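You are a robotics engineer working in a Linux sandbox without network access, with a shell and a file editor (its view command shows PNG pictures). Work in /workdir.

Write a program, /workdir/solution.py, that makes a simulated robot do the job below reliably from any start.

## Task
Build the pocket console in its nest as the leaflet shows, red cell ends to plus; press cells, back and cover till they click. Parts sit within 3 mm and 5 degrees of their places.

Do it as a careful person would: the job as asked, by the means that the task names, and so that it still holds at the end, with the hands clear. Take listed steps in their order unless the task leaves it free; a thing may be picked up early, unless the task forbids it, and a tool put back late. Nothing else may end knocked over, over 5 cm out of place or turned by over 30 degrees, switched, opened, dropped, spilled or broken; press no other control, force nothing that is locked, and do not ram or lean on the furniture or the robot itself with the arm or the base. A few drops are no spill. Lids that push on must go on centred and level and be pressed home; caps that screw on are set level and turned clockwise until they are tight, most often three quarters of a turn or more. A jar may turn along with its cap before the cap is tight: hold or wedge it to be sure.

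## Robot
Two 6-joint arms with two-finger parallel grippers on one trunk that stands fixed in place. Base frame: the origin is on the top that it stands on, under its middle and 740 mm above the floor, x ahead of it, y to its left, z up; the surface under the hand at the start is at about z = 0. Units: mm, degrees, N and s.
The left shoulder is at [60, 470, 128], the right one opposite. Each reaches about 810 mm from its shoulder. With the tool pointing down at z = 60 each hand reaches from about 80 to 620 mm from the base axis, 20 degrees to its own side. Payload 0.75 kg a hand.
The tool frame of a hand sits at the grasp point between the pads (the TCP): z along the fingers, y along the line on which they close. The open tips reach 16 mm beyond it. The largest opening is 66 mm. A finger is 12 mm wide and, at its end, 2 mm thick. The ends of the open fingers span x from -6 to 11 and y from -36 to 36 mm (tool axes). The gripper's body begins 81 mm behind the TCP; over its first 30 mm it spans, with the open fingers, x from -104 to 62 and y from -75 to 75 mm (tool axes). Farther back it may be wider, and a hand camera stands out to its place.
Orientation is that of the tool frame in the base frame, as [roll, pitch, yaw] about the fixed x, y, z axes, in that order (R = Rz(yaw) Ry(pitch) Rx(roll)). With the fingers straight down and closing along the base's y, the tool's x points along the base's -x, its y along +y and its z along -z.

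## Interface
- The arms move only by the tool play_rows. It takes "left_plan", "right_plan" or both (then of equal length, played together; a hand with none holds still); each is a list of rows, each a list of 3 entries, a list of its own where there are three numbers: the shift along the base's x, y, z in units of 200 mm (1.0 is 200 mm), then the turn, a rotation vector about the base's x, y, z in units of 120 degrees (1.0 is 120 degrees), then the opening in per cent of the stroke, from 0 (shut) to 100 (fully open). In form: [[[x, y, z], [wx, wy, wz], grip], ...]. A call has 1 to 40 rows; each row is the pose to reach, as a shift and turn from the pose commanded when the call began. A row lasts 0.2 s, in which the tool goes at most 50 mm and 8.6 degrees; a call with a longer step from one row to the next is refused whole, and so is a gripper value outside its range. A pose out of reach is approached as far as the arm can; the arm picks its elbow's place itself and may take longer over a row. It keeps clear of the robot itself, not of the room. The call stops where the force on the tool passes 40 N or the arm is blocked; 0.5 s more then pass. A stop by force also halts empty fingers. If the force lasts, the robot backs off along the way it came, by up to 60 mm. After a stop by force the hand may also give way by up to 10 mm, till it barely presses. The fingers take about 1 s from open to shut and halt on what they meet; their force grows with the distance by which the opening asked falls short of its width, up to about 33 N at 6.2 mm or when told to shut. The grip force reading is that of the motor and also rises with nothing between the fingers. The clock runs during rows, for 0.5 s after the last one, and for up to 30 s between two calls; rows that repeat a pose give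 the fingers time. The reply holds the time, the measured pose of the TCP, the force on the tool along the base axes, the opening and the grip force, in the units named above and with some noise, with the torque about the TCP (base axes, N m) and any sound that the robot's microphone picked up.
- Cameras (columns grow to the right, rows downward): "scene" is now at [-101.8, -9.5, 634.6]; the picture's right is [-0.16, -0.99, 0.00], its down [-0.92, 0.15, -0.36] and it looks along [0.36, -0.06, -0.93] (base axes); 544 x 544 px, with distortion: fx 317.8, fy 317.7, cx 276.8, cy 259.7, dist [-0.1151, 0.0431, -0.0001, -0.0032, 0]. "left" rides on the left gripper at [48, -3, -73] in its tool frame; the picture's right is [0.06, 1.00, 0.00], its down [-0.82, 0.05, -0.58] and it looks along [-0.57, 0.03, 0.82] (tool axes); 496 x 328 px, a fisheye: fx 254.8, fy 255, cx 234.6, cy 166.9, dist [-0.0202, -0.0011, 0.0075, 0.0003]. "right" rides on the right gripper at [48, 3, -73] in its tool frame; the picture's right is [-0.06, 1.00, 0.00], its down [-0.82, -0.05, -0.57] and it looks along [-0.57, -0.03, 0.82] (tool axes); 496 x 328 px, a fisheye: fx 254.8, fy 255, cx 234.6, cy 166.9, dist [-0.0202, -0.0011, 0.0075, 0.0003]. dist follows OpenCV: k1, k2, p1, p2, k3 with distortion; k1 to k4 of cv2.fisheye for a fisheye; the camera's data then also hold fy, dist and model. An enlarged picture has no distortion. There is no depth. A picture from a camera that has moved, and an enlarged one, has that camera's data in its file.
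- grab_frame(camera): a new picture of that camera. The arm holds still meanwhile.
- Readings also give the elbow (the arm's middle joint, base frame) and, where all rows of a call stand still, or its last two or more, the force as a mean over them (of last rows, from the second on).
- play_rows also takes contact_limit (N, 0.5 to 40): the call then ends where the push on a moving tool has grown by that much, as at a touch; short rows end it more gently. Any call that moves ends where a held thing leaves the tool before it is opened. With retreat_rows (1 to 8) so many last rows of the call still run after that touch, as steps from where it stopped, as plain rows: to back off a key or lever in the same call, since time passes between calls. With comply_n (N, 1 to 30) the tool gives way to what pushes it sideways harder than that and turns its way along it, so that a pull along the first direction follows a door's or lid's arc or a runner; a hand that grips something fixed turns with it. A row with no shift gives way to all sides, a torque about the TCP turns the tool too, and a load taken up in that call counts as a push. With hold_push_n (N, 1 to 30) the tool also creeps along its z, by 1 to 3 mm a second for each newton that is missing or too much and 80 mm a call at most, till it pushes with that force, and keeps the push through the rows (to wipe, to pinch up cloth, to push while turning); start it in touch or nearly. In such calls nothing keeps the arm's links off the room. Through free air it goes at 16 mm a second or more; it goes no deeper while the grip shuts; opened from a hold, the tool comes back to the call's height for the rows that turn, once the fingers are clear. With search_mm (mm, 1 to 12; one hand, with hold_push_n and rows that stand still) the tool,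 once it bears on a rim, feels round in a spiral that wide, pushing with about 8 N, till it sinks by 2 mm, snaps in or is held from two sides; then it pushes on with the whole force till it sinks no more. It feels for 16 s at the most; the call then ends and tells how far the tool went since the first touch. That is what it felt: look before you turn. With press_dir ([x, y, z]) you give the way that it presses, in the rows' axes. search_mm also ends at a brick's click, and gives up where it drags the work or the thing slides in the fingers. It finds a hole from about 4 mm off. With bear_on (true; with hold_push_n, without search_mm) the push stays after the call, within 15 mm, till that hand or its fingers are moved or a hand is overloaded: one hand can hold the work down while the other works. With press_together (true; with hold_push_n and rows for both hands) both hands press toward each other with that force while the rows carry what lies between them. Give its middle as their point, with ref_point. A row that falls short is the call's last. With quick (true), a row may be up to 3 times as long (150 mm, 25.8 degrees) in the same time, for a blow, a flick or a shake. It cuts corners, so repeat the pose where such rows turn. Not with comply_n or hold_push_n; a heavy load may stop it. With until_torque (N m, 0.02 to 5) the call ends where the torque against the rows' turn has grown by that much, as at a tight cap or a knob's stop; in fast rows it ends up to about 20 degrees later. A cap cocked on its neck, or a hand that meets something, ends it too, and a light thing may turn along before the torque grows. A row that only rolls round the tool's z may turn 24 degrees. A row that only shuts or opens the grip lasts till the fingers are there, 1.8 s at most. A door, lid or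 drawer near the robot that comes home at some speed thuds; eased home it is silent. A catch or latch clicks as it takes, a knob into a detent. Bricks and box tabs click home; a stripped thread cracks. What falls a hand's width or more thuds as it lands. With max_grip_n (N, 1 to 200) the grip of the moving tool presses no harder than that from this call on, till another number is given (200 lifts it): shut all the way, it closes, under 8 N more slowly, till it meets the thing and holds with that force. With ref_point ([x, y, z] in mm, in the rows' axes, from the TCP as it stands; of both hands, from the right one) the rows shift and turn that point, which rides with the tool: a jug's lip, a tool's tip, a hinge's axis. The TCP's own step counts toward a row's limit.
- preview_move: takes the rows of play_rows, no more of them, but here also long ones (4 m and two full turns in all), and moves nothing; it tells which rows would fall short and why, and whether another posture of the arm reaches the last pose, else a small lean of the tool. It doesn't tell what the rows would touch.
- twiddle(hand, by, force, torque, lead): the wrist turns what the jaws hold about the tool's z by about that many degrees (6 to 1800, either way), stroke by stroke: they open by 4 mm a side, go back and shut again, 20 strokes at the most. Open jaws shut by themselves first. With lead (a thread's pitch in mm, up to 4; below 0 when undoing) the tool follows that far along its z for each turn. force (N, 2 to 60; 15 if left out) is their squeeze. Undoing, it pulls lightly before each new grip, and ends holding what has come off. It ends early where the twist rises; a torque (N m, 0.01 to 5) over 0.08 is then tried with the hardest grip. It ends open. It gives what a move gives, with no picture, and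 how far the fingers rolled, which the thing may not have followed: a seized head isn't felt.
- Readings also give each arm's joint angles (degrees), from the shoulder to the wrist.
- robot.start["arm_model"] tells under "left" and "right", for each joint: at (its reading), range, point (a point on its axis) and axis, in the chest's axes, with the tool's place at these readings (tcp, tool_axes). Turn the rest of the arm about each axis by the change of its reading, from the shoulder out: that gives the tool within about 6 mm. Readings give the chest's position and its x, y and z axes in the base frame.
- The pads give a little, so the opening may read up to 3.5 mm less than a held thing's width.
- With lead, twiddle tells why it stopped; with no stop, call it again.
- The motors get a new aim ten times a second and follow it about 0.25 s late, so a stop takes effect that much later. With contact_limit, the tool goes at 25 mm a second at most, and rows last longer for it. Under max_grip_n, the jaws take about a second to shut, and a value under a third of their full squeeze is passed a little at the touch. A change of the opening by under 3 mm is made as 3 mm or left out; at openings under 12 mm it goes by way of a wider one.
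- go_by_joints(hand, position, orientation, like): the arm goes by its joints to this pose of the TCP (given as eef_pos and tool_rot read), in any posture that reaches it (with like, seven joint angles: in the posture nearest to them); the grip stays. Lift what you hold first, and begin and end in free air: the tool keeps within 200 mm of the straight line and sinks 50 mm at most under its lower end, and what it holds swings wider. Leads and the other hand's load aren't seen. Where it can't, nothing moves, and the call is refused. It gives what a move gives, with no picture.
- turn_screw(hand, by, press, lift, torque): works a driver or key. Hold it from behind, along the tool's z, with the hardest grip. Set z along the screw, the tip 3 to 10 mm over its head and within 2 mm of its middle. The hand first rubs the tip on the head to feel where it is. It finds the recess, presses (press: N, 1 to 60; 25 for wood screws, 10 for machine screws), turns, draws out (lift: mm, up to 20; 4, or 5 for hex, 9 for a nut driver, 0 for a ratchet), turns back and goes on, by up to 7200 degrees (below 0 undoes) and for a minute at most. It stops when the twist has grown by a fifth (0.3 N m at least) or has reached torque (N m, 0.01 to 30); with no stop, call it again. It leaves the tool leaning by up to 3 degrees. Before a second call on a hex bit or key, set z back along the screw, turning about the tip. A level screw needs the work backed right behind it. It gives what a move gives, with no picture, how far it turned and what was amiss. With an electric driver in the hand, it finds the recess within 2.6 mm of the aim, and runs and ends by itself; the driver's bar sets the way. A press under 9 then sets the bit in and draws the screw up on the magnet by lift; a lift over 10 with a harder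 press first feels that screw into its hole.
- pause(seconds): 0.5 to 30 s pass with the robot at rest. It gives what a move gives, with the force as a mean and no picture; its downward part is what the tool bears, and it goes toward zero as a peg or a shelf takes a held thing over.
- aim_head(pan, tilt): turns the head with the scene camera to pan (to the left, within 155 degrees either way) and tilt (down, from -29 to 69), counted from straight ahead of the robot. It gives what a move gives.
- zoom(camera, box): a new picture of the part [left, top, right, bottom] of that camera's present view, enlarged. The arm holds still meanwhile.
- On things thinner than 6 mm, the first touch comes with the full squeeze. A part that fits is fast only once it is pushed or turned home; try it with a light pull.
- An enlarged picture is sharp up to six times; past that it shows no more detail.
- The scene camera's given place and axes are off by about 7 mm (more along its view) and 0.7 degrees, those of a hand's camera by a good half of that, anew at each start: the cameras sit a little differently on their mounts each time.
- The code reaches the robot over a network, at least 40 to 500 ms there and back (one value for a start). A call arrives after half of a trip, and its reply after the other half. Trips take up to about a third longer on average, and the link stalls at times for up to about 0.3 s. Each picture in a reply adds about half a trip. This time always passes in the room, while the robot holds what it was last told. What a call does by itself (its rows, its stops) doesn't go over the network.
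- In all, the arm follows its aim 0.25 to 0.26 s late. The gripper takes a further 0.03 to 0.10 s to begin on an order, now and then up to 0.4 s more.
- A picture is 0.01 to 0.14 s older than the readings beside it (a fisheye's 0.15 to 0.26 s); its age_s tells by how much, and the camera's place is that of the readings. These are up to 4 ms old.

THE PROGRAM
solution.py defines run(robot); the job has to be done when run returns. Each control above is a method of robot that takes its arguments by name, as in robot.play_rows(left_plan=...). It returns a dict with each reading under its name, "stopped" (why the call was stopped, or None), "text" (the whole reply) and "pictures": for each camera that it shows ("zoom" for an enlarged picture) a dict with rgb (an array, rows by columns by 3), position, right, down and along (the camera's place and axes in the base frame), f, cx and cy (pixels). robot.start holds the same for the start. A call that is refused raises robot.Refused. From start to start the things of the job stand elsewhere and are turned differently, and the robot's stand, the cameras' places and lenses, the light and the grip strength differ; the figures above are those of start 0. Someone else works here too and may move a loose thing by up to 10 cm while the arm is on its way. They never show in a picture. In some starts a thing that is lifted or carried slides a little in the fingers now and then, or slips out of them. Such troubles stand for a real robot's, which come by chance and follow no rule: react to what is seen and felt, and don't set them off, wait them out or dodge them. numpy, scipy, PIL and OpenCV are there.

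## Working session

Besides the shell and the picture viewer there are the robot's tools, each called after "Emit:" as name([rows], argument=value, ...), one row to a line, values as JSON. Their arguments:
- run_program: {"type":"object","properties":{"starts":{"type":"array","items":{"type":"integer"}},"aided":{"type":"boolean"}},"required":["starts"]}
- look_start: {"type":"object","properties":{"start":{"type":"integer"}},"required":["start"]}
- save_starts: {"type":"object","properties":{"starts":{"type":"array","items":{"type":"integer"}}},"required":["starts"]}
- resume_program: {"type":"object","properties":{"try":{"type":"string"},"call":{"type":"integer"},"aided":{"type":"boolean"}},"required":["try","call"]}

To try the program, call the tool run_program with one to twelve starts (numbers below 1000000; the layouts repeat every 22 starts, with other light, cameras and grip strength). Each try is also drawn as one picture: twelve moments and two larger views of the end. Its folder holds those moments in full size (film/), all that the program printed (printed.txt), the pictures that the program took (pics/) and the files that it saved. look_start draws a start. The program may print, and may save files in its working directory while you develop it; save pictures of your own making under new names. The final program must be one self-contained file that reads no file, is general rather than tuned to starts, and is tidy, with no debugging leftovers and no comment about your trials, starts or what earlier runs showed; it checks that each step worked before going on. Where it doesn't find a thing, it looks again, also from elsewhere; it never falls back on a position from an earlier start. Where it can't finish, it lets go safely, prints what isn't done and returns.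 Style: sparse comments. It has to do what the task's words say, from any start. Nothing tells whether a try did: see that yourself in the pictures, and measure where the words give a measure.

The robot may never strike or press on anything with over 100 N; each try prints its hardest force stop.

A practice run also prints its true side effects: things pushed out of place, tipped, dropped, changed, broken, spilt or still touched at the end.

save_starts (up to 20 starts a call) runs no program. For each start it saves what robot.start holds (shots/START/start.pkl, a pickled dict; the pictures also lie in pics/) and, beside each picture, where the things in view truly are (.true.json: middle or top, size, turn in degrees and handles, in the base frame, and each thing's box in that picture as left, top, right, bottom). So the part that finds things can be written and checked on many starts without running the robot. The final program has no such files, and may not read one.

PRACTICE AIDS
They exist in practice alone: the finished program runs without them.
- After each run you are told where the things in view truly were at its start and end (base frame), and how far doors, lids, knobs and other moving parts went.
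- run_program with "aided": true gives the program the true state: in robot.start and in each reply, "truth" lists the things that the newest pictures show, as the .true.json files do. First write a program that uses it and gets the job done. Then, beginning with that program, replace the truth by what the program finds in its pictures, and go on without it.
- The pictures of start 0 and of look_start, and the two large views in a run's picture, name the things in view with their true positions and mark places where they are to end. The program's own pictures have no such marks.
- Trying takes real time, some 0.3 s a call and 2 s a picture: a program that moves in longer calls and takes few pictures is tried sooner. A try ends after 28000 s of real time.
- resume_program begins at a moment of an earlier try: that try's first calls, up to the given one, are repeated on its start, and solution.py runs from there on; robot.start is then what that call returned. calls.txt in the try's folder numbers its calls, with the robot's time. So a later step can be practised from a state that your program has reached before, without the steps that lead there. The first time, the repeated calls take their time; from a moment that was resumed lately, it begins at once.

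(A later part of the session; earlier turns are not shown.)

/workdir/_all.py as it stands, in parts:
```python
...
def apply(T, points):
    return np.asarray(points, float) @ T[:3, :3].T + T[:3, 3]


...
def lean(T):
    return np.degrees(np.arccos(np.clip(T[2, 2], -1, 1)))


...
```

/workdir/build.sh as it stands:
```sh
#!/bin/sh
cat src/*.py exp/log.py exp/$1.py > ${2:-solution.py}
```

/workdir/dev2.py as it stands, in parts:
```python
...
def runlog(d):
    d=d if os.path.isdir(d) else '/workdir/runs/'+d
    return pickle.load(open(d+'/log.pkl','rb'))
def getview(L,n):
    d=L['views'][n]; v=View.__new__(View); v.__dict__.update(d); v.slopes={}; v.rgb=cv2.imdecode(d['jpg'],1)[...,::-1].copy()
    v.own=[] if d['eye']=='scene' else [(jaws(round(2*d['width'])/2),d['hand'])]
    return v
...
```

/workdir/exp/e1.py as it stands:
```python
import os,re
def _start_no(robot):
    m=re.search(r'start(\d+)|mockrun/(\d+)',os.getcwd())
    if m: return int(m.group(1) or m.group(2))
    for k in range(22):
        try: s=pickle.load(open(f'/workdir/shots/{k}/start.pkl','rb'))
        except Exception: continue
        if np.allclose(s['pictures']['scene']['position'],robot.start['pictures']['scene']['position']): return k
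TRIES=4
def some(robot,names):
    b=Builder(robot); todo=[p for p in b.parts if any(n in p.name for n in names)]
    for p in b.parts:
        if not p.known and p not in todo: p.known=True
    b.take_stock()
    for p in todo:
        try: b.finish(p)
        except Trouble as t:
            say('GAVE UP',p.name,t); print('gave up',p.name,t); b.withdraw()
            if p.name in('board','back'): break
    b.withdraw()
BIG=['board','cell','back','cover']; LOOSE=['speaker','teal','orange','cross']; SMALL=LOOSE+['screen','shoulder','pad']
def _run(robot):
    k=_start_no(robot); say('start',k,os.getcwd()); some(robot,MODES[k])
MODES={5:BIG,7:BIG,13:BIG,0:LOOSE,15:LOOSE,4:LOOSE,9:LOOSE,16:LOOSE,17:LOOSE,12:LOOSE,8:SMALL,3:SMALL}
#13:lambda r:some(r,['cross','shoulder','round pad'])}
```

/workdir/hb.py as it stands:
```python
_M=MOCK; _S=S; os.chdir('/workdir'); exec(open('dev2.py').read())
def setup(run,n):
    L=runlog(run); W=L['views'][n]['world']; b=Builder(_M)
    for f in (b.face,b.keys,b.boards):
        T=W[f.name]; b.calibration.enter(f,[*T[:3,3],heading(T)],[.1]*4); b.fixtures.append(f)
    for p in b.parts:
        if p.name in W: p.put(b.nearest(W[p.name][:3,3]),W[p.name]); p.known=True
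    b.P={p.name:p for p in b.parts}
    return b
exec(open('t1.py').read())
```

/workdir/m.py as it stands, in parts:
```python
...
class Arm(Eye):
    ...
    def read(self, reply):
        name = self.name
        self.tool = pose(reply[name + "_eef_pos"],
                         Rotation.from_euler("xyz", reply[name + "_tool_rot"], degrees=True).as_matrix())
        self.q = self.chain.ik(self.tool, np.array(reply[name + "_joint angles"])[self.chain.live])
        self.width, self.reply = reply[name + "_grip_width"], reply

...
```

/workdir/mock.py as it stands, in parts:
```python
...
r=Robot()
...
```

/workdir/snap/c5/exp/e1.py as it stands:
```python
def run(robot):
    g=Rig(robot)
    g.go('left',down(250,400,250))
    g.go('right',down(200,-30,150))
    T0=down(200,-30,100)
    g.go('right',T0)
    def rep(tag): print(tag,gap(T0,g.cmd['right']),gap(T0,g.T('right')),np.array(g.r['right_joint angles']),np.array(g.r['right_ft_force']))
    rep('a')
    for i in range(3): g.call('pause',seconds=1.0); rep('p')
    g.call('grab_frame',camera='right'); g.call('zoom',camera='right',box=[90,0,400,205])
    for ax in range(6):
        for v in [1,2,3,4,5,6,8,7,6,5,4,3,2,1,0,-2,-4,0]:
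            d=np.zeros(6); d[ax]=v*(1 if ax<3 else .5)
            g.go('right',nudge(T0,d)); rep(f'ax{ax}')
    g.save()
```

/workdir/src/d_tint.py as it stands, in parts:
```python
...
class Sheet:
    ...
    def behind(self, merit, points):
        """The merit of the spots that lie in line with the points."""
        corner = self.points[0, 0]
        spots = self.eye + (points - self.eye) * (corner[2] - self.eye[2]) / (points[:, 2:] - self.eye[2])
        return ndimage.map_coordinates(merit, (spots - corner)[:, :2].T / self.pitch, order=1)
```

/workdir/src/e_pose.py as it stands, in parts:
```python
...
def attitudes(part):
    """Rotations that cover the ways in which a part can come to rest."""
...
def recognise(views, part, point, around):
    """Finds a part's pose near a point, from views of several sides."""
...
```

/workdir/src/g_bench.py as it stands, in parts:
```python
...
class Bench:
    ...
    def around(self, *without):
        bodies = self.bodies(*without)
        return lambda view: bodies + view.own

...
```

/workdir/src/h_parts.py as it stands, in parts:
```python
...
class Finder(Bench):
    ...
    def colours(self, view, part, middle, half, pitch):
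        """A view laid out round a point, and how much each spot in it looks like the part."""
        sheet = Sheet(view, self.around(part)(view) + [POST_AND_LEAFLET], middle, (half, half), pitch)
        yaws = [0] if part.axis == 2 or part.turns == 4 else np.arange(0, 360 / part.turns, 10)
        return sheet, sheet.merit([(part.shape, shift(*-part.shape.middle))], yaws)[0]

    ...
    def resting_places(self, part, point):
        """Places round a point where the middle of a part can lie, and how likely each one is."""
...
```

```bash
cd /workdir && cat > t1.py <<'E'
import re
run='020_start%d'%_S; L=runlog(run)
calls=[l for l in L['log'] if l['kind']=='call' and l['name']=='study']
for c in calls[:int(os.environ.get('N',9))] if _S!=3 else [c for c in calls if c['t0']>790][:12]:
    F=[l for l in L['log'] if l['kind']=='fit' and c['t0']<=l['t']<=c['t'] and len(l['views'])>1]
    ns=[n for n,d in L['views'].items() if c['t0']<d['t']<=c['t'] and d['eye']!='scene' and d['k'] is None][-3:]
    if not F or not ns: continue
    f=max(F,key=lambda f:f['score']); b=setup(run,ns[0]); part=b.P[f['name']]; part.on=None; point=c['a'][0]; size=part.shape.size
    t=time.time(); places,chance=b.resting_places(part,point); votes=0; s=''; views=[]
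    for k,n in enumerate(ns):
        v=getview(L,n); views.append(v); half=2*size+(14 if k else 30)
        sheet,merit=b.colours(v,part,point,half,size/14); votes=votes+sheet.behind(np.maximum(merit,0),places)*chance; point=places[votes.argmax()]; s+=' %s %.2f'%(point.round(),votes.max())
    print(f['name'][:7],c['a'][0].round(),s,'| was',apply(f['T'],part.shape.middle).round(),round(f['score'],2),round(time.time()-t,1))
    if _S==3 and ns[0]==195:
        t=time.time(); r=recognise(views[:2],part,point,b.around(part)); print('   rec',r.score,r.count,apply(r.T,part.shape.middle),lean(r.T),time.time()-t,len(attitudes(part)))
E
for s in 3 9 0 16; do OMP_NUM_THREADS=1 python mock.py $s x hb.py 2>&1 | tail -14; echo; done
```

```text
oval pa [165. -38.  33.]  [167. -34.  33.] 0.03 [167. -34.  33.] 0.05 [167. -34.  33.] 0.07 | was [125. -80.  22.] 0.5 0.2
Traceback (most recent call last):
  File "/workdir/mock.py", line 115, in <module>
    if len(sys.argv)>3: MOCK=r; exec(open('/workdir/'+sys.argv[3]).read()); sys.exit()
                                ~~~~^^^^^^^^^^^^^^^^^^^^^^^^^^^^^^^^^^^^^^
  File "<string>", line 10, in <module>
  File "<string>", line 8, in <module>
KeyError: 'other'

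Traceback (most recent call last):
  File "/workdir/mock.py", line 115, in <module>
    if len(sys.argv)>3: MOCK=r; exec(open('/workdir/'+sys.argv[3]).read()); sys.exit()
                                ~~~~^^^^^^^^^^^^^^^^^^^^^^^^^^^^^^^^^^^^^^
  File "<string>", line 10, in <module>
  File "<string>", line 8, in <module>
KeyError: 'other'

Traceback (most recent call last):
  File "/workdir/mock.py", line 115, in <module>
    if len(sys.argv)>3: MOCK=r; exec(open('/workdir/'+sys.argv[3]).read()); sys.exit()
                                ~~~~^^^^^^^^^^^^^^^^^^^^^^^^^^^^^^^^^^^^^^
  File "<string>", line 10, in <module>
  File "<string>", line 8, in <module>
KeyError: 'other'

Traceback (most recent call last):
  File "/workdir/mock.py", line 115, in <module>
    if len(sys.argv)>3: MOCK=r; exec(open('/workdir/'+sys.argv[3]).read()); sys.exit()
                                ~~~~^^^^^^^^^^^^^^^^^^^^^^^^^^^^^^^^^^^^^^
  File "<string>", line 10, in <module>
  File "<string>", line 8, in <module>
KeyError: 'other'
```

```bash
cd /workdir && sed -i "s/ and len(l\['views'\])>1\]/ and len(l['views'])>1 and l['name'] in PARTS]/" t1.py && for s in 3 9 0 16; do OMP_NUM_THREADS=1 python mock.py $s x hb.py 2>&1 | tail -14; echo; done
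```

```text
oval pa [165. -38.  33.]  [167. -34.  33.] 0.03 [167. -34.  33.] 0.05 [167. -34.  33.] 0.07 | was [125. -80.  22.] 0.5 0.2
oval pa [ 160. -118.   10.]  [ 158. -118.   18.] 0.20 [ 158. -118.   20.] 0.48 [ 158. -118.   20.] 0.49 | was [134. -63.   1.] 0.4 0.2
   rec 0.8603370453206415 295.70000000000005 [ 160.17 -112.95   24.68] 39.62463654286706 1.7808074951171875 180
oval pa [ 161. -122.   10.]  [ 161. -122.    3.] 0.18 [ 161. -120.   18.] 0.45 [ 161. -120.   18.] 0.51 | was [164. -99.  35.] 0.26 0.2
oval pa [126.   8.  10.]  [130.  12.  20.] 0.12 [126.   2.  18.] 0.17 [126.  -0.  20.] 0.20 | was [108.  27.  65.] 0.35 0.2
oval pa [ 162. -119.   10.]  [ 158. -119.   18.] 0.19 [ 158. -119.   20.] 0.44 [ 160. -119.   18.] 0.79 | was [132. -96.  45.] 0.44 0.2
oval pa [ 177. -126.   10.]  [ 173. -126.    3.] 0.16 [ 173. -122.    8.] 0.33 [ 169. -118.   18.] 0.55 | was [132. -96.  45.] 0.44 0.2
oval pa [ 164. -135.   10.]  [ 166. -127.    3.] 0.12 [ 160. -119.   26.] 0.27 [ 160. -119.   18.] 0.44 | was [ 158. -105.   29.] 0.37 0.2

speaker [ 199. -281.   10.]  [ 195. -283.   16.] 0.38 [ 195. -283.   16.] 0.79 [ 195. -283.   16.] 1.03 | was [ 190. -279.   22.] 0.31 0.1
speaker [ 195. -289.   10.]  [ 193. -285.   16.] 0.38 [ 195. -283.   16.] 0.78 [ 195. -283.   16.] 1.01 | was [ 191. -278.   18.] 0.46 0.1
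speaker [ 205. -288.   10.]  [ 197. -282.   16.] 0.32 [ 197. -284.   16.] 0.64 [ 197. -282.   16.] 0.83 | was [ 191. -278.   18.] 0.46 0.1
speaker [ 194. -275.   10.]  [ 192. -273.   16.] 0.41 [ 194. -275.   16.] 0.79 [ 192. -275.   16.] 1.09 | was [ 190. -278.   21.] 0.3 0.1
speaker [ 189. -273.   10.]  [ 189. -275.   16.] 0.44 [ 191. -275.   16.] 0.78 [ 191. -275.   16.] 1.12 | was [ 192. -279.   19.] 0.34 0.1
speaker [ 193. -278.   10.]  [ 191. -274.   16.] 0.41 [ 193. -274.   16.] 0.77 [ 193. -274.   16.] 1.08 | was [ 189. -279.   24.] 0.32 0.1
speaker [141. -99.  11.]  [ 141. -101.   38.] 0.09 [ 143. -103.   18.] 0.22 [ 143. -105.   18.] 0.51 | was [180. -88. -15.] 0.0 0.1

speaker [  82. -342.   10.]  [ 100. -340.    8.] 0.26 [ 100. -340.    8.] 0.48 [ 100. -340.    8.] 0.75 | was [ 102. -338.    8.] 0.93 0.1
teal ke [  94. -183.   10.]  [  94. -183.   10.] 0.61 [  94. -183.   10.] 0.76 [  94. -183.   10.] 0.85 | was [  93. -183.   10.] 0.78 0.1
orange  [  67. -239.   10.]  [  67. -237.   13.] 0.60 [  67. -237.   10.] 1.25 [  67. -239.   10.] 1.64 | was [  66. -238.   11.] 0.81 0.1
cross k [ 134. -368.   10.]  [ 146. -370.   10.] 0.54 [ 146. -370.   13.] 0.97 [ 146. -370.   13.] 1.40 | was [ 148. -371.    6.] 0.53 0.1
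speaker [142. -92.  18.]  [144. -92.  20.] 0.28 [144. -92.  18.] 0.49 [142. -92.  20.] 0.49 | was [151. -92.  16.] 0.48 0.1
speaker [ 130. -137.   20.]  [ 134. -141.    6.] 0.50 [ 134. -141.    6.] 0.99 [ 134. -141.    6.] 1.45 | was [ 135. -141.    4.] 0.94 0.1
```

```bash
cd /workdir && python - <<'E'
s=open('exp/e1.py').read()
s=s[:s.index('MODES={')]+"ALL=['']\nMODES={5:BIG,7:BIG,13:BIG,0:LOOSE,15:['speaker'],9:LOOSE,16:ALL,1:ALL,2:ALL,6:ALL,10:ALL,11:ALL}\n"
s=s.replace('TRIES=4','TRIES=5')
open('exp/e1.py','w').write(s)
E
./build.sh e1 m.py; (OMP_NUM_THREADS=1 timeout 560 python mock.py 5 m.py > /tmp/m5.txt 2>&1 &  OMP_NUM_THREADS=1 timeout 560 python mock.py 15 m.py > /tmp/m15.txt 2>&1; wait); tail -5 /tmp/m5.txt /tmp/m15.txt | cut -c1-300; grep -h "attempt\|ORACLE\|SITS\|Error\|  File\|roll" mockrun/5/say.txt mockrun/15/say.txt | cut -c1-150 | head -50
```

```text
  90    #25    SITS board 0.14 [-0.   -0.06 -0.23  0.07 -0.23 -0.01] [0.93, 0.92]
   0+90 #25  attempt board [53] -> True
 155    #39    SITS far cell 0.61 [-0.33  1.37  0.61 -0.46  0.   -0.43] [0.97, 0.97]
 180    #43    SITS far cell inf [-0.88  1.78 -0.76 14.97 -0.09  1.9 ] [0.34, 0.26]
  90+90 #43  attempt far cell [61] -> False
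 238    #63    SITS far cell 1.68 [ 0.82  1.32  1.68 -0.1   0.   -0.08] [0.95, 0.95]
 263    #67    SITS far cell inf [-1.27  0.37  2.25  0.37 -0.   -0.04] [0.34, 0.24]
 180+83 #67  attempt far cell [58] -> False
 336    #87    SITS far cell 0.03 [-0.04 -0.09 -0.16 -0.08  0.   -0.06] [0.86, 0.96]
 362    #91    SITS far cell 0.18 [ 0.19  0.07  0.09 -0.53  0.   -0.15] [0.9, 0.89]
 263+98 #91  attempt far cell [68] -> False
 366    #95    SITS far cell 0.4 [ 0.25  0.02 -0.03 -1.15  0.01 -0.34] [0.88, 0.89]
 388    #99    SITS far cell 0.28 [ 0.22  0.05  0.05 -0.79  0.01 -0.28] [0.89, 0.86]
 362+27 #99  attempt far cell [19] -> False
 393    #103   SITS far cell 0.26 [ 0.17  0.09  0.1  -0.75  0.   -0.25] [0.88, 0.87]
 416    #107   SITS far cell 0.28 [ 0.27  0.02 -0.11 -0.75  0.01 -0.38] [0.92, 0.89]
 388+27 #107 attempt far cell [19] -> True
 480    #121   SITS near cell 0.05 [-0.17 -0.   -0.07  0.14 -0.    0.04] [0.94, 0.97]
 506    #125   SITS near cell inf [-1.14 -0.26  2.09 -0.52  0.   -0.08] [0.31, 0.31]
 416+90 #125 attempt near cell [54] -> False
 523    #135   SITS near cell 4.3 [ 2.84 -0.48  4.3   0.    0.   -0.45] [0.96, 0.41]
 550    #139   SITS near cell inf [ 3.56 -0.12  4.69 -0.38  0.    0.24] [0.89, 0.25]
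 506+44 #139 attempt near cell [22] -> False
 555    #143   SITS near cell inf [ 3.32 -0.03  4.72 -0.2   0.    0.27] [0.93, 0.97]
 603    #157   SITS near cell 0.03 [-0.06 -0.13 -0.43  0.07 -0.    0.06] [0.97, 0.97]
 630    #161   SITS near cell inf [-0.99  0.6   1.72  7.43 -0.05  0.82] [0.36, 0.35]
 550+81 #161 attempt near cell [55] -> False
 699    #181   SITS near cell 0.06 [-0.15 -0.01 -0.19 -0.16  0.   -0.07] [0.83, 0.99]
 726    #185   SITS near cell inf [-1.28 -0.44  3.25 -1.2   0.01 -0.17] [0.34, 0.35]
 630+96 #185 attempt near cell [61] -> False
 744    #195   SITS near cell 5.14 [ 1.75 -0.52  5.14  0.13 -0.    0.66] [0.93, 0.92]
 774    #199   SITS near cell inf [ 4.32  0.8   5.36 -0.45  0.    0.59] [0.91, 0.35]
 726+48 #199 attempt near cell [25] -> False
 853    #211   SITS back 0.58 [-0.07 -0.02  0.58  0.43  0.38 -0.01] [0.99, 1.0]
 918    #215   SITS back 0.07 [-0.12 -0.75  0.07  0.03  0.09  0.  ] [1.0, 1.0]
 781+137#215 attempt back [100] -> True
 973    #227   SITS cover 0.13 [ 0.01 -0.02  0.13  0.15  0.    0.02] [1.0, 1.0]
 997    #231   SITS cover 0.05 [ 0.   -0.11  0.03  0.12  0.07 -0.02] [1.0, 1.0]
 918+78 #231 attempt cover [55] -> False
1003    #235   SITS cover 0.21 [-0.01  0.23  0.21  0.16  0.08 -0.  ] [1.0, 1.0]
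1024    #239   SITS cover 0.07 [ 0.04 -0.09 -0.11  0.04 -0.19  0.07] [1.0, 1.0]
 997+27 #239 attempt cover [17] -> False
1030    #243   SITS cover 0.09 [-0.01 -0.18  0.09  0.1   0.11 -0.01] [1.0, 1.0]
1052    #247   SITS cover 0.14 [0.02 0.08 0.14 0.   0.02 0.02] [1.0, 1.0]
1024+28 #247 attempt cover [18] -> False
1058    #251   SITS cover 0.14 [ 0.02 -0.01  0.14  0.11  0.08 -0.01] [1.0, 1.0]
1081    #255   SITS cover 0.11 [ 0.02 -0.16  0.11  0.09  0.11  0.  ] [1.0, 1.0]
1052+28 #255 attempt cover [18] -> False
1086    #259   SITS cover 0.02 [ 0.04  0.02 -0.14 -0.06 -0.03  0.  ] [1.0, 1.0]
1109    #263   SITS cover 0.13 [ 0.01 -0.05  0.13  0.18 -0.01  0.05] [1.0, 1.0]tail: option used in invalid context -- 5
```

```bash
cd /workdir && grep -h "attempt\|ORACLE\|Error\|  File\|roll" mockrun/15/say.txt | cut -c1-150 | head -12; ./build.sh e1 && mkdir -p snap/c7 && cp src/*.py snap/c7/
```

```text
  82+8  #30    roll_over right [7] -> None
  44+53 #30  attempt speaker [37] -> None
  97+35 #38  attempt speaker [14] -> !! the fingers did not get round the speaker
 137+20 #49  attempt speaker [5] -> !! the speaker is not where it was
 168+20 #60  attempt speaker [5] -> !! the speaker is not where it was
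 198+21 #71  attempt speaker [5] -> !! the speaker is not where it was
```

Emit:
run_program(starts=[5,7,13,0,15,9,16,1,2,6,10,11])

```text
start 5: the program ran to its end; ended at 677 s after 615 calls; force stops 3, the hardest at 42 N; side effects: console back is still touched; picture: runs/021_start5/film.png
truly, at the start (base frame, mm): screen module middle [188.0, -221.0, 14.0], turned -90.0 degrees; small speaker middle [170.0, -167.0, 9.0], turned -175.0 degrees; cross keycap middle [191.0, -281.0, 16.0], turned -90.0 degrees; round orange keycap middle [223.0, -163.0, 6.0], turned 91.0 degrees; round teal keycap middle [70.0, -345.0, 10.0], turned -14.0 degrees; shoulder keycap middle [86.0, -233.0, 15.0], turned -90.0 degrees; shoulder keycap middle [86.0, -297.0, 15.0], turned -90.0 degrees; round contact pad middle [191.0, -327.0, 13.0], turned -90.0 degrees; oval contact pad middle [135.0, -325.0, 13.0], turned -90.0 degrees; console main board middle [157.0, 199.0, 20.0], turned -90.0 degrees; small cell middle [99.0, 152.0, 14.0], turned -90.0 degrees; small cell middle [67.0, 152.0, 14.0], turned -90.0 degrees; console back middle [231.0, 199.0, 12.0], turned -90.0 degrees; battery cover middle [83.0, 244.0, 15.0], turned -90.0 degrees; pocket console leaflet middle [430.0, -27.0, 133.0], turned -87.0 degrees; console face middle [170.0, -30.0, 29.0], turned -90.0 degrees
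truly, at the end (base frame, mm): screen module middle [188.0, -221.0, 14.0], turned -90.0 degrees; small speaker middle [170.0, -167.0, 9.0], turned -175.0 degrees; cross keycap middle [191.0, -281.0, 16.0], turned -90.0 degrees; round orange keycap middle [223.0, -163.0, 6.0], turned 91.0 degrees; round teal keycap middle [70.0, -345.0, 10.0], turned -14.0 degrees; shoulder keycap middle [86.0, -233.0, 15.0], turned -90.0 degrees; shoulder keycap middle [86.0, -297.0, 15.0], turned -90.0 degrees; round contact pad middle [191.0, -327.0, 13.0], turned -90.0 degrees; oval contact pad middle [135.0, -325.0, 13.0], turned -90.0 degrees; console main board middle [186.0, 332.0, 165.0], turned 1.0 degrees; small cell middle [186.0, 345.0, 167.0], turned 1.0 degrees; small cell middle [186.0, 319.0, 168.0], turned 0.0 degrees; console back middle [188.0, 332.0, 169.0], turned 0.0 degrees; battery cover middle [83.0, 244.0, 15.0], turned -90.0 degrees; console face middle [185.0, 331.0, 156.0], turned 0.0 degrees; key tray middle [137.0, -267.0, 15.0], turned -90.0 degrees
gave up back the face was not found

start 7: the program ran to its end; ended at 514 s after 455 calls; force stops 2, the hardest at 40 N; side effects: none; picture: runs/021_start7/film.png
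truly, at the start (base frame, mm): screen module middle [192.0, -219.0, 14.0], turned -90.0 degrees; small speaker middle [111.0, -178.0, 12.0], turned 36.0 degrees; cross keycap middle [57.0, -213.0, 14.0], turned 53.0 degrees; round orange keycap middle [239.0, -187.0, 6.0], turned -69.0 degrees; round teal keycap middle [65.0, -290.0, 10.0], turned -79.0 degrees; shoulder keycap middle [90.0, -231.0, 15.0], turned -90.0 degrees; shoulder keycap middle [90.0, -295.0, 15.0], turned -90.0 degrees; round contact pad middle [194.0, -325.0, 13.0], turned -90.0 degrees; oval contact pad middle [138.0, -323.0, 13.0], turned -90.0 degrees; console main board middle [151.0, 212.0, 20.0], turned -107.0 degrees; small cell middle [82.0, 185.0, 14.0], turned -107.0 degrees; small cell middle [52.0, 195.0, 14.0], turned -107.0 degrees; console back middle [227.0, 172.0, 12.0], turned 78.0 degrees; battery cover middle [94.0, 278.0, 15.0], turned -107.0 degrees; pocket console leaflet middle [426.0, -77.0, 133.0], turned -92.0 degrees; console face middle [170.0, -30.0, 29.0], turned -90.0 degrees
truly, at the end (base frame, mm): screen module middle [192.0, -219.0, 14.0], turned -90.0 degrees; small speaker middle [111.0, -178.0, 12.0], turned 36.0 degrees; cross keycap middle [57.0, -213.0, 14.0], turned 53.0 degrees; round orange keycap middle [239.0, -187.0, 6.0], turned -69.0 degrees; round teal keycap middle [65.0, -290.0, 10.0], turned -79.0 degrees; shoulder keycap middle [90.0, -231.0, 15.0], turned -90.0 degrees; shoulder keycap middle [90.0, -295.0, 15.0], turned -90.0 degrees; round contact pad middle [194.0, -325.0, 13.0], turned -90.0 degrees; oval contact pad middle [138.0, -323.0, 13.0], turned -90.0 degrees; console main board middle [170.0, -30.0, 38.0], turned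 -90.0 degrees; small cell middle [183.0, -30.0, 41.0], turned -90.0 degrees; small cell middle [157.0, -30.0, 41.0], turned -91.0 degrees; console back middle [170.0, -30.0, 40.0], turned 90.0 degrees; battery cover middle [94.0, 278.0, 15.0], turned -107.0 degrees; key tray middle [140.0, -265.0, 15.0], turned -90.0 degrees; board tray middle [149.0, 213.0, 15.0], turned -107.0 degrees
gave up back the back is not where it was

start 13: the program ran to its end; ended at 179 s after 118 calls; force stops 0; side effects: none; picture: runs/021_start13/film.png
truly, at the start (base frame, mm): screen module middle [178.0, -218.0, 14.0], turned -87.0 degrees; small speaker middle [52.0, -194.0, 8.0], turned 113.0 degrees; cross keycap middle [111.0, -179.0, 14.0], turned 145.0 degrees; round orange keycap middle [126.0, -248.0, 16.0], turned -87.0 degrees; round teal keycap middle [181.0, -297.0, 10.0], turned 2.0 degrees; shoulder keycap middle [76.0, -235.0, 15.0], turned -87.0 degrees; shoulder keycap middle [80.0, -299.0, 15.0], turned -87.0 degrees; round contact pad middle [186.0, -323.0, 13.0], turned -87.0 degrees; oval contact pad middle [130.0, -324.0, 13.0], turned -87.0 degrees; console main board middle [150.0, 211.0, 20.0], turned -111.0 degrees; small cell middle [80.0, 189.0, 14.0], turned -111.0 degrees; small cell middle [50.0, 200.0, 14.0], turned -111.0 degrees; console back middle [219.0, 184.0, 12.0], turned -111.0 degrees; battery cover middle [98.0, 280.0, 15.0], turned -111.0 degrees; yellow cloth middle [289.0, 487.0, 16.0], its own corners [[265.0, 555.0, 1.0], [214.0, 472.0, 1.0], [344.0, 367.0, 1.0], [384.0, 545.0, 1.0]], 34% lying open; orange t-shirt middle [299.0, -530.0, 30.0], its own corners (two of the hem, then the upper outer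 ends) [[221.0, -509.0, 2.0], [288.0, -559.0, 5.0], [286.0, -615.0, 1.0], [243.0, -441.0, 1.0]], the middle of its top edge [396.0, -555.0, 9.0], 18% lying open
truly, at the end (base frame, mm): screen module middle [178.0, -218.0, 14.0], turned -87.0 degrees; small speaker middle [52.0, -194.0, 8.0], turned 113.0 degrees; cross keycap middle [111.0, -179.0, 14.0], turned 145.0 degrees; round orange keycap middle [126.0, -248.0, 16.0], turned -87.0 degrees; round teal keycap middle [181.0, -297.0, 10.0], turned 2.0 degrees; shoulder keycap middle [76.0, -235.0, 15.0], turned -87.0 degrees; shoulder keycap middle [80.0, -299.0, 15.0], turned -87.0 degrees; round contact pad middle [186.0, -323.0, 13.0], turned -87.0 degrees; oval contact pad middle [130.0, -324.0, 13.0], turned -87.0 degrees; console main board middle [142.0, -88.0, 27.0], turned -5.0 degrees; small cell middle [80.0, 189.0, 14.0], turned -111.0 degrees; small cell middle [50.0, 200.0, 14.0], turned -111.0 degrees; console back middle [220.0, 185.0, 12.0], turned -111.0 degrees; battery cover middle [98.0, 280.0, 15.0], turned -111.0 degrees; key tray middle [128.0, -266.0, 15.0], turned -87.0 degrees; board tray middle [149.0, 211.0, 15.0], turned -111.0 degrees
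gave up board the face was not found

start 0: the program ran to its end; ended at 938 s after 581 calls; force stops 1, the hardest at 40 N; side effects: none; picture: runs/021_start0/film.png
truly, at the start (base frame, mm): screen module middle [192.0, -219.0, 14.0], turned -90.0 degrees; small speaker middle [95.0, -337.0, 8.0], turned 138.0 degrees; cross keycap middle [139.0, -371.0, 8.0], turned -45.0 degrees; round orange keycap middle [59.0, -238.0, 10.0], turned 62.0 degrees; round teal keycap middle [86.0, -182.0, 10.0], turned -112.0 degrees; shoulder keycap middle [90.0, -231.0, 15.0], turned -90.0 degrees; shoulder keycap middle [90.0, -295.0, 15.0], turned -90.0 degrees; round contact pad middle [194.0, -325.0, 13.0], turned -90.0 degrees; oval contact pad middle [138.0, -323.0, 13.0], turned -90.0 degrees; console main board middle [145.0, 195.0, 20.0], turned -94.0 degrees; small cell middle [84.0, 153.0, 14.0], turned -94.0 degrees; small cell middle [52.0, 155.0, 14.0], turned -94.0 degrees; console back middle [219.0, 190.0, 12.0], turned -94.0 degrees; battery cover middle [75.0, 246.0, 15.0], turned -94.0 degrees; pocket console leaflet middle [428.0, 59.0, 133.0], turned -94.0 degrees; console face middle [170.0, -30.0, 29.0], turned -90.0 degrees
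truly, at the end (base frame, mm): screen module middle [192.0, -217.0, 14.0], turned -90.0 degrees; small speaker middle [154.0, 16.0, 26.0], turned 62.0 degrees; cross keycap middle [167.0, -81.0, 23.0], turned 90.0 degrees; round orange keycap middle [172.0, 26.0, 23.0], turned 100.0 degrees; round teal keycap middle [180.0, 11.0, 23.0], turned -51.0 degrees; shoulder keycap middle [90.0, -230.0, 15.0], turned -90.0 degrees; shoulder keycap middle [90.0, -294.0, 15.0], turned -90.0 degrees; round contact pad middle [194.0, -323.0, 13.0], turned -90.0 degrees; oval contact pad middle [139.0, -321.0, 13.0], turned -90.0 degrees; console main board middle [145.0, 195.0, 20.0], turned -94.0 degrees; small cell middle [84.0, 153.0, 14.0], turned -94.0 degrees; small cell middle [52.0, 155.0, 14.0], turned -94.0 degrees; console back middle [219.0, 190.0, 12.0], turned -94.0 degrees; battery cover middle [75.0, 246.0, 15.0], turned -94.0 degrees; key tray middle [140.0, -263.0, 15.0], turned -90.0 degrees; board tray middle [143.0, 195.0, 15.0], turned -94.0 degrees

start 15: the program ran to its end; ended at 480 s after 347 calls; force stops 0; side effects: none; picture: runs/021_start15/film.png
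truly, at the start (base frame, mm): screen module middle [192.0, -219.0, 14.0], turned -90.0 degrees; small speaker middle [31.0, -193.0, 4.0], turned 9.0 degrees; cross keycap middle [194.0, -279.0, 16.0], turned -90.0 degrees; round orange keycap middle [161.0, -278.0, 10.0], turned 27.0 degrees; round teal keycap middle [133.0, -179.0, 10.0], turned -44.0 degrees; shoulder keycap middle [90.0, -231.0, 15.0], turned -90.0 degrees; shoulder keycap middle [90.0, -295.0, 15.0], turned -90.0 degrees; round contact pad middle [194.0, -325.0, 13.0], turned -90.0 degrees; oval contact pad middle [138.0, -323.0, 13.0], turned -90.0 degrees; console main board middle [131.0, 191.0, 20.0], turned -85.0 degrees; small cell middle [77.0, 140.0, 14.0], turned -85.0 degrees; small cell middle [45.0, 138.0, 14.0], turned -85.0 degrees; console back middle [205.0, 197.0, 12.0], turned -85.0 degrees; battery cover middle [53.0, 231.0, 15.0], turned -85.0 degrees; pocket console leaflet middle [419.0, -69.0, 133.0], turned -79.0 degrees; console face middle [170.0, -30.0, 29.0], turned -90.0 degrees
truly, at the end (base frame, mm): screen module middle [190.0, -221.0, 14.0], turned -90.0 degrees; small speaker middle [169.0, -262.0, 8.0], turned 87.0 degrees; cross keycap middle [192.0, -280.0, 16.0], turned -90.0 degrees; round orange keycap middle [164.0, -291.0, 10.0], turned 38.0 degrees; round teal keycap middle [131.0, -180.0, 10.0], turned -43.0 degrees; shoulder keycap middle [88.0, -232.0, 15.0], turned -90.0 degrees; shoulder keycap middle [88.0, -296.0, 15.0], turned -90.0 degrees; round contact pad middle [192.0, -327.0, 13.0], turned -90.0 degrees; oval contact pad middle [136.0, -325.0, 13.0], turned -90.0 degrees; console main board middle [131.0, 191.0, 20.0], turned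 -85.0 degrees; small cell middle [77.0, 140.0, 14.0], turned -85.0 degrees; small cell middle [45.0, 138.0, 14.0], turned -85.0 degrees; console back middle [205.0, 197.0, 12.0], turned -85.0 degrees; battery cover middle [53.0, 231.0, 15.0], turned -85.0 degrees; key tray middle [138.0, -267.0, 15.0], turned -90.0 degrees; yellow cloth middle [290.0, 486.0, 16.0], its own corners [[265.0, 555.0, 1.0], [214.0, 472.0, 1.0], [344.0, 367.0, 1.0], [384.0, 545.0, 1.0]], 34% lying open
gave up speaker the speaker does not stay in its seat

start 9: the program ran to its end; ended at 684 s after 554 calls; force stops 1, the hardest at 40 N; side effects: none; picture: runs/021_start9/film.png
truly, at the start (base frame, mm): screen module middle [192.0, -219.0, 14.0], turned -90.0 degrees; small speaker middle [132.0, -366.0, 9.0], turned -117.0 degrees; cross keycap middle [194.0, -279.0, 16.0], turned -90.0 degrees; round orange keycap middle [52.0, -204.0, 16.0], turned 30.0 degrees; round teal keycap middle [123.0, -224.0, 10.0], turned 88.0 degrees; shoulder keycap middle [90.0, -231.0, 15.0], turned -90.0 degrees; shoulder keycap middle [90.0, -295.0, 15.0], turned -90.0 degrees; round contact pad middle [194.0, -325.0, 13.0], turned -90.0 degrees; oval contact pad middle [138.0, -323.0, 13.0], turned -90.0 degrees; console main board middle [132.0, 227.0, 20.0], turned -91.0 degrees; small cell middle [73.0, 182.0, 14.0], turned -91.0 degrees; small cell middle [41.0, 182.0, 14.0], turned -91.0 degrees; console back middle [206.0, 226.0, 12.0], turned -91.0 degrees; battery cover middle [58.0, 274.0, 15.0], turned -91.0 degrees; yellow cloth middle [290.0, 486.0, 16.0], its own corners [[265.0, 555.0, 1.0], [214.0, 472.0, 1.0], [344.0, 367.0, 1.0], [384.0, 545.0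, 1.0]], 34% lying open; pocket console leaflet middle [430.0, -29.0, 133.0], turned -97.0 degrees
truly, at the end (base frame, mm): screen module middle [192.0, -217.0, 14.0], turned -91.0 degrees; small speaker middle [165.0, -250.0, 13.0], turned 152.0 degrees; cross keycap middle [167.0, -81.0, 23.0], turned -90.0 degrees; round orange keycap middle [171.0, 26.0, 23.0], turned 23.0 degrees; round teal keycap middle [179.0, 12.0, 23.0], turned -126.0 degrees; shoulder keycap middle [90.0, -231.0, 15.0], turned -90.0 degrees; shoulder keycap middle [90.0, -295.0, 15.0], turned -90.0 degrees; round contact pad middle [194.0, -325.0, 13.0], turned -90.0 degrees; oval contact pad middle [138.0, -323.0, 13.0], turned -90.0 degrees; console main board middle [132.0, 227.0, 20.0], turned -91.0 degrees; small cell middle [73.0, 182.0, 14.0], turned -91.0 degrees; small cell middle [41.0, 182.0, 14.0], turned -91.0 degrees; console back middle [206.0, 226.0, 12.0], turned -91.0 degrees; battery cover middle [58.0, 274.0, 15.0], turned -91.0 degrees; key tray middle [140.0, -265.0, 15.0], turned -90.0 degrees; board tray middle [130.0, 227.0, 15.0], turned -91.0 degrees
gave up speaker the fingers did not get round the speaker

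start 16: the program ran to its end; ended at 2244 s after 1673 calls; force stops 2, the hardest at 42 N; side effects: none; picture: runs/021_start16/film.png
truly, at the start (base frame, mm): screen module middle [192.0, -219.0, 14.0], turned -90.0 degrees; small speaker middle [178.0, -164.0, 9.0], turned -179.0 degrees; cross keycap middle [194.0, -279.0, 16.0], turned -90.0 degrees; round orange keycap middle [154.0, -277.0, 10.0], turned 1.0 degrees; round teal keycap middle [69.0, -349.0, 10.0], turned -104.0 degrees; shoulder keycap middle [90.0, -231.0, 15.0], turned -90.0 degrees; shoulder keycap middle [90.0, -295.0, 15.0], turned -90.0 degrees; round contact pad middle [194.0, -325.0, 13.0], turned -90.0 degrees; oval contact pad middle [138.0, -323.0, 13.0], turned -90.0 degrees; console main board middle [137.0, 250.0, 20.0], turned -72.0 degrees; small cell middle [96.0, 188.0, 14.0], turned -72.0 degrees; small cell middle [66.0, 178.0, 14.0], turned -72.0 degrees; console back middle [207.0, 273.0, 12.0], turned -72.0 degrees; battery cover middle [52.0, 270.0, 15.0], turned -72.0 degrees; pocket console leaflet middle [423.0, -100.0, 133.0], turned -85.0 degrees; console face middle [170.0, -30.0, 29.0], turned -90.0 degrees
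truly, at the end (base frame, mm): shoulder keycap middle [198.0, 22.0, 27.0], turned -90.0 degrees; shoulder keycap middle [198.0, -82.0, 27.0], turned -91.0 degrees; console back middle [170.0, -29.0, 40.0], turned -90.0 degrees; battery cover middle [170.0, -29.0, 50.0], turned -90.0 degrees; key tray middle [140.0, -265.0, 15.0], turned -90.0 degrees; board tray middle [135.0, 249.0, 15.0], turned -72.0 degrees; yellow cloth middle [289.0, 487.0, 16.0], its own corners [[265.0, 555.0, 1.0], [214.0, 472.0, 1.0], [344.0, 367.0, 1.0], [384.0, 545.0, 1.0]], 34% lying open; orange t-shirt middle [299.0, -530.0, 30.0], its own corners (two of the hem, then the upper outer ends) [[221.0, -509.0, 2.0], [288.0, -559.0, 5.0], [286.0, -615.0, 1.0], [243.0, -441.0, 1.0]], the middle of its top edge [396.0, -555.0, 9.0], 18% lying open; pocket console leaflet middle [423.0, -100.0, 133.0], turned -85.0 degrees; console face middle [170.0, -29.0, 29.0], turned -90.0 degrees; assembly nest middle [170.0, -30.0, 13.0], turned -90.0 degrees; teal handheld middle [220.0, 660.0, 9.0], turned 0.0 degrees

start 1: the program ran to its end; ended at 1318 s after 1200 calls; force stops 2, the hardest at 42 N; side effects: none; picture: runs/021_start1/film.png
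truly, at the start (base frame, mm): screen module middle [192.0, -219.0, 14.0], turned -90.0 degrees; small speaker middle [62.0, -183.0, 11.0], turned 61.0 degrees; cross keycap middle [91.0, -335.0, 10.0], turned 82.0 degrees; round orange keycap middle [136.0, -161.0, 6.0], turned -33.0 degrees; round teal keycap middle [43.0, -210.0, 6.0], turned 55.0 degrees; shoulder keycap middle [90.0, -231.0, 15.0], turned -90.0 degrees; shoulder keycap middle [90.0, -295.0, 15.0], turned -90.0 degrees; round contact pad middle [194.0, -325.0, 13.0], turned -90.0 degrees; oval contact pad middle [138.0, -323.0, 13.0], turned -90.0 degrees; console main board middle [136.0, 226.0, 20.0], turned -93.0 degrees; small cell middle [76.0, 183.0, 14.0], turned -93.0 degrees; small cell middle [44.0, 185.0, 14.0], turned -93.0 degrees; console back middle [210.0, 222.0, 12.0], turned -93.0 degrees; battery cover middle [65.0, 276.0, 15.0], turned -93.0 degrees; pocket console leaflet middle [419.0, 84.0, 133.0], turned -91.0 degrees; console face middle [170.0, -30.0, 29.0], turned -90.0 degrees
truly, at the end (base frame, mm): console back middle [170.0, -30.0, 40.0], turned -90.0 degrees; battery cover middle [170.0, -30.0, 50.0], turned -90.0 degrees; key tray middle [140.0, -265.0, 15.0], turned -90.0 degrees; board tray middle [134.0, 226.0, 15.0], turned -93.0 degrees; yellow cloth middle [290.0, 486.0, 16.0], its own corners [[265.0, 555.0, 1.0], [214.0, 472.0, 1.0], [344.0, 367.0, 1.0], [384.0, 545.0, 1.0]], 34% lying open; orange t-shirt middle [298.0, -530.0, 30.0], its own corners (two of the hem, then the upper outer ends) [[221.0, -510.0, 2.0], [288.0, -559.0, 5.0], [286.0, -616.0, 1.0], [243.0, -441.0, 1.0]], the middle of its top edge [396.0, -555.0, 9.0], 18% lying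 open; pocket console leaflet middle [419.0, 84.0, 133.0], turned -91.0 degrees; console face middle [170.0, -30.0, 29.0], turned -90.0 degrees; assembly nest middle [170.0, -30.0, 13.0], turned -90.0 degrees; teal handheld middle [220.0, 660.0, 9.0], turned 0.0 degrees

start 2: the program ran to its end; ended at 1205 s after 1147 calls; force stops 2, the hardest at 42 N; side effects: none; picture: runs/021_start2/film.png
truly, at the start (base frame, mm): screen module middle [192.0, -219.0, 14.0], turned -90.0 degrees; small speaker middle [44.0, -255.0, 9.0], turned -2.0 degrees; cross keycap middle [139.0, -193.0, 13.0], turned -163.0 degrees; round orange keycap middle [59.0, -189.0, 10.0], turned 93.0 degrees; round teal keycap middle [103.0, -349.0, 10.0], turned 98.0 degrees; shoulder keycap middle [90.0, -231.0, 15.0], turned -90.0 degrees; shoulder keycap middle [90.0, -295.0, 15.0], turned -90.0 degrees; round contact pad middle [194.0, -325.0, 13.0], turned -90.0 degrees; oval contact pad middle [138.0, -323.0, 13.0], turned -90.0 degrees; console main board middle [160.0, 186.0, 20.0], turned -92.0 degrees; small cell middle [100.0, 142.0, 14.0], turned -92.0 degrees; small cell middle [68.0, 143.0, 14.0], turned -92.0 degrees; console back middle [234.0, 183.0, 12.0], turned -92.0 degrees; battery cover middle [88.0, 234.0, 15.0], turned -92.0 degrees; pocket console leaflet middle [430.0, -2.0, 133.0], turned -82.0 degrees; console face middle [170.0, -30.0, 29.0], turned -90.0 degrees
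truly, at the end (base frame, mm): console back middle [170.0, -30.0, 40.0], turned -90.0 degrees; battery cover middle [170.0, -30.0, 50.0], turned -90.0 degrees; key tray middle [140.0, -265.0, 15.0], turned -90.0 degrees; board tray middle [158.0, 186.0, 15.0], turned -92.0 degrees; yellow cloth middle [290.0, 486.0, 16.0], its own corners [[265.0, 555.0, 1.0], [214.0, 472.0, 1.0], [344.0, 367.0, 1.0], [384.0, 545.0, 1.0]], 34% lying open; orange t-shirt middle [298.0, -530.0, 30.0], its own corners (two of the hem, then the upper outer ends) [[221.0, -510.0, 2.0], [288.0, -559.0, 5.0], [286.0, -616.0, 1.0], [243.0, -441.0, 1.0]], the middle of its top edge [396.0, -555.0, 9.0], 18% lying open; console face middle [170.0, -30.0, 29.0], turned -90.0 degrees; assembly nest middle [170.0, -30.0, 13.0], turned -90.0 degrees; teal handheld middle [220.0, 660.0, 9.0], turned 0.0 degrees; pocket console leaflet middle [430.0, -2.0, 133.0], turned -82.0 degrees

start 6: the program ran to its end; ended at 1211 s after 899 calls; force stops 3, the hardest at 47 N; side effects: none; picture: runs/021_start6/film.png
truly, at the start (base frame, mm): screen module middle [192.0, -219.0, 14.0], turned -90.0 degrees; small speaker middle [61.0, -190.0, 11.0], turned -177.0 degrees; cross keycap middle [194.0, -279.0, 16.0], turned -90.0 degrees; round orange keycap middle [121.0, -217.0, 10.0], turned 68.0 degrees; round teal keycap middle [69.0, -335.0, 10.0], turned 149.0 degrees; shoulder keycap middle [90.0, -231.0, 15.0], turned -90.0 degrees; shoulder keycap middle [90.0, -295.0, 15.0], turned -90.0 degrees; round contact pad middle [194.0, -325.0, 13.0], turned -90.0 degrees; oval contact pad middle [138.0, -323.0, 13.0], turned -90.0 degrees; console main board middle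 [147.0, 196.0, 20.0], turned -81.0 degrees; small cell middle [97.0, 142.0, 14.0], turned -81.0 degrees; small cell middle [66.0, 137.0, 14.0], turned -81.0 degrees; console back middle [220.0, 208.0, 12.0], turned -81.0 degrees; battery cover middle [67.0, 230.0, 15.0], turned -81.0 degrees; pocket console leaflet middle [433.0, -83.0, 133.0], turned -81.0 degrees; console face middle [170.0, -30.0, 29.0], turned -90.0 degrees
truly, at the end (base frame, mm): screen module middle [185.0, -143.0, 11.0], turned -90.0 degrees; small speaker middle [108.0, 156.0, 34.0], turned -117.0 degrees; cross keycap middle [196.0, 152.0, 28.0], turned -9.0 degrees; round orange keycap middle [88.0, 156.0, 24.0], turned -104.0 degrees; round teal keycap middle [105.0, 168.0, 28.0], turned 46.0 degrees; shoulder keycap middle [96.0, 182.0, 26.0], turned -4.0 degrees; shoulder keycap middle [227.0, 216.0, 8.0], turned 48.0 degrees; round contact pad middle [195.0, 140.0, 29.0], turned -64.0 degrees; oval contact pad middle [99.0, 146.0, 26.0], turned 23.0 degrees; console main board middle [142.0, 57.0, 20.0], turned 31.0 degrees; small cell middle [95.0, 158.0, 14.0], turned -85.0 degrees; small cell middle [66.0, 137.0, 14.0], turned -81.0 degrees; console back middle [220.0, 208.0, 12.0], turned -81.0 degrees; battery cover middle [67.0, 230.0, 15.0], turned -81.0 degrees; key tray middle [141.0, -263.0, 15.0], turned -90.0 degrees; board tray middle [145.0, 196.0, 15.0], turned -81.0 degrees
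gave up screen the fingers did not get round the screen
gave up board the face was not found

start 10: the program ran to its end; ended at 68 s after 52 calls; force stops 0; side effects: none; picture: runs/021_start10/film.png
truly, at the start (base frame, mm): screen module middle [192.0, -219.0, 14.0], turned -90.0 degrees; small speaker middle [187.0, -275.0, 14.0], turned 29.0 degrees; cross keycap middle [141.0, -163.0, 11.0], turned 146.0 degrees; round orange keycap middle [74.0, -335.0, 10.0], turned 165.0 degrees; round teal keycap middle [72.0, -197.0, 10.0], turned 69.0 degrees; shoulder keycap middle [90.0, -231.0, 15.0], turned -90.0 degrees; shoulder keycap middle [90.0, -295.0, 15.0], turned -90.0 degrees; round contact pad middle [194.0, -325.0, 13.0], turned -90.0 degrees; oval contact pad middle [138.0, -323.0, 13.0], turned -90.0 degrees; console main board middle [138.0, 216.0, 20.0], turned -68.0 degrees; small cell middle [101.0, 152.0, 14.0], turned -68.0 degrees; small cell middle [72.0, 140.0, 14.0], turned -68.0 degrees; console back middle [207.0, 243.0, 12.0], turned -68.0 degrees; battery cover middle [52.0, 231.0, 15.0], turned -68.0 degrees; yellow cloth middle [290.0, 486.0, 16.0], its own corners [[265.0, 555.0, 1.0], [214.0, 472.0, 1.0], [344.0, 367.0, 1.0], [384.0, 545.0, 1.0]], 34% lying open; teal handheld middle [220.0, 660.0, 9.0], turned 0.0 degrees
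truly, at the end (base frame, mm): screen module middle [192.0, -219.0, 14.0], turned -90.0 degrees; small speaker middle [187.0, -275.0, 14.0], turned 29.0 degrees; cross keycap middle [141.0, -163.0, 11.0], turned 146.0 degrees; round orange keycap middle [74.0, -335.0, 10.0], turned 165.0 degrees; round teal keycap middle [72.0, -197.0, 10.0], turned 69.0 degrees; shoulder keycap middle [90.0, -231.0, 15.0], turned -90.0 degrees; shoulder keycap middle [90.0, -295.0, 15.0], turned -90.0 degrees; round contact pad middle [194.0, -325.0, 13.0], turned -90.0 degrees; oval contact pad middle [138.0, -323.0, 13.0], turned -90.0 degrees; console main board middle [138.0, 216.0, 20.0], turned -68.0 degrees; small cell middle [101.0, 152.0, 14.0], turned -68.0 degrees; small cell middle [72.0, 140.0, 14.0], turned -68.0 degrees; console back middle [207.0, 243.0, 12.0], turned -68.0 degrees; battery cover middle [52.0, 231.0, 15.0], turned -68.0 degrees; key tray middle [140.0, -265.0, 15.0], turned -90.0 degrees; yellow cloth middle [290.0, 486.0, 16.0], its own corners [[265.0, 555.0, 1.0], [214.0, 472.0, 1.0], [344.0, 367.0, 1.0], [384.0, 545.0, 1.0]], 34% lying open
gave up speaker the left hand has no way to [205. 330. 170.]
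gave up screen the left hand has no way to [205. 330. 170.]
gave up teal key the left hand has no way to [205. 330. 170.]
gave up orange key the left hand has no way to [205. 330. 170.]
gave up cross key the left hand has no way to [205. 330. 170.]
gave up left shoulder key the left hand has no way to [205. 330. 170.]
gave up right shoulder key the left hand has no way to [205. 330. 170.]
gave up oval pad the left hand has no way to [205. 330. 170.]
gave up round pad the left hand has no way to [205. 330. 170.]
gave up board the left hand has no way to [205. 330. 170.]

start 11: the program ran to its end; ended at 2655 s after 1780 calls; force stops 2, the hardest at 44 N; side effects: none; picture: runs/021_start11/film.png
truly, at the start (base frame, mm): screen module middle [192.0, -169.0, 14.0], turned -90.0 degrees; small speaker middle [43.0, -121.0, 9.0], turned 129.0 degrees; cross keycap middle [92.0, -317.0, 11.0], turned -175.0 degrees; round orange keycap middle [77.0, -130.0, 10.0], turned -17.0 degrees; round teal keycap middle [58.0, -207.0, 10.0], turned 64.0 degrees; shoulder keycap middle [90.0, -181.0, 15.0], turned -90.0 degrees; shoulder keycap middle [90.0, -245.0, 15.0], turned -90.0 degrees; round contact pad middle [194.0, -275.0, 13.0], turned -90.0 degrees; oval contact pad middle [138.0, -273.0, 13.0], turned -90.0 degrees; console main board middle [145.0, 248.0, 20.0], turned -95.0 degrees; small cell middle [83.0, 207.0, 14.0], turned -95.0 degrees; small cell middle [51.0, 210.0, 14.0], turned -95.0 degrees; console back middle [219.0, 242.0, 12.0], turned -95.0 degrees; battery cover middle [75.0, 300.0, 15.0], turned -95.0 degrees; pocket console leaflet middle [414.0, -60.0, 133.0], turned -92.0 degrees; console face middle [170.0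, 20.0, 29.0], turned -90.0 degrees
truly, at the end (base frame, mm): small speaker middle [143.0, -211.0, 8.0], turned 60.0 degrees; console back middle [170.0, 20.0, 42.0], turned 90.0 degrees; battery cover middle [170.0, 20.0, 51.0], turned -90.0 degrees; board tray middle [143.0, 249.0, 15.0], turned -95.0 degrees; key tray middle [123.0, -214.0, 15.0], turned -90.0 degrees; orange t-shirt middle [299.0, -480.0, 30.0], its own corners (two of the hem, then the upper outer ends) [[221.0, -459.0, 2.0], [288.0, -509.0, 5.0], [286.0, -565.0, 1.0], [243.0, -391.0, 1.0]], the middle of its top edge [396.0, -505.0, 9.0], 18% lying open; yellow cloth middle [289.0, 537.0, 16.0], its own corners [[265.0, 605.0, 1.0], [214.0, 522.0, 1.0], [344.0, 417.0, 1.0], [384.0, 595.0, 1.0]], 34% lying open; pocket console leaflet middle [414.0, -60.0, 133.0], turned -92.0 degrees; console face middle [170.0, 21.0, 29.0], turned -90.0 degrees; assembly nest middle [170.0, 20.0, 13.0], turned -90.0 degrees; teal handheld middle [220.0, 710.0, 9.0], turned 0.0 degrees
gave up speaker the speaker was not found
gave up far cell the far cell does not stay in its seat
gave up near cell the left hand has no way to [205. 330. 170.]
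```

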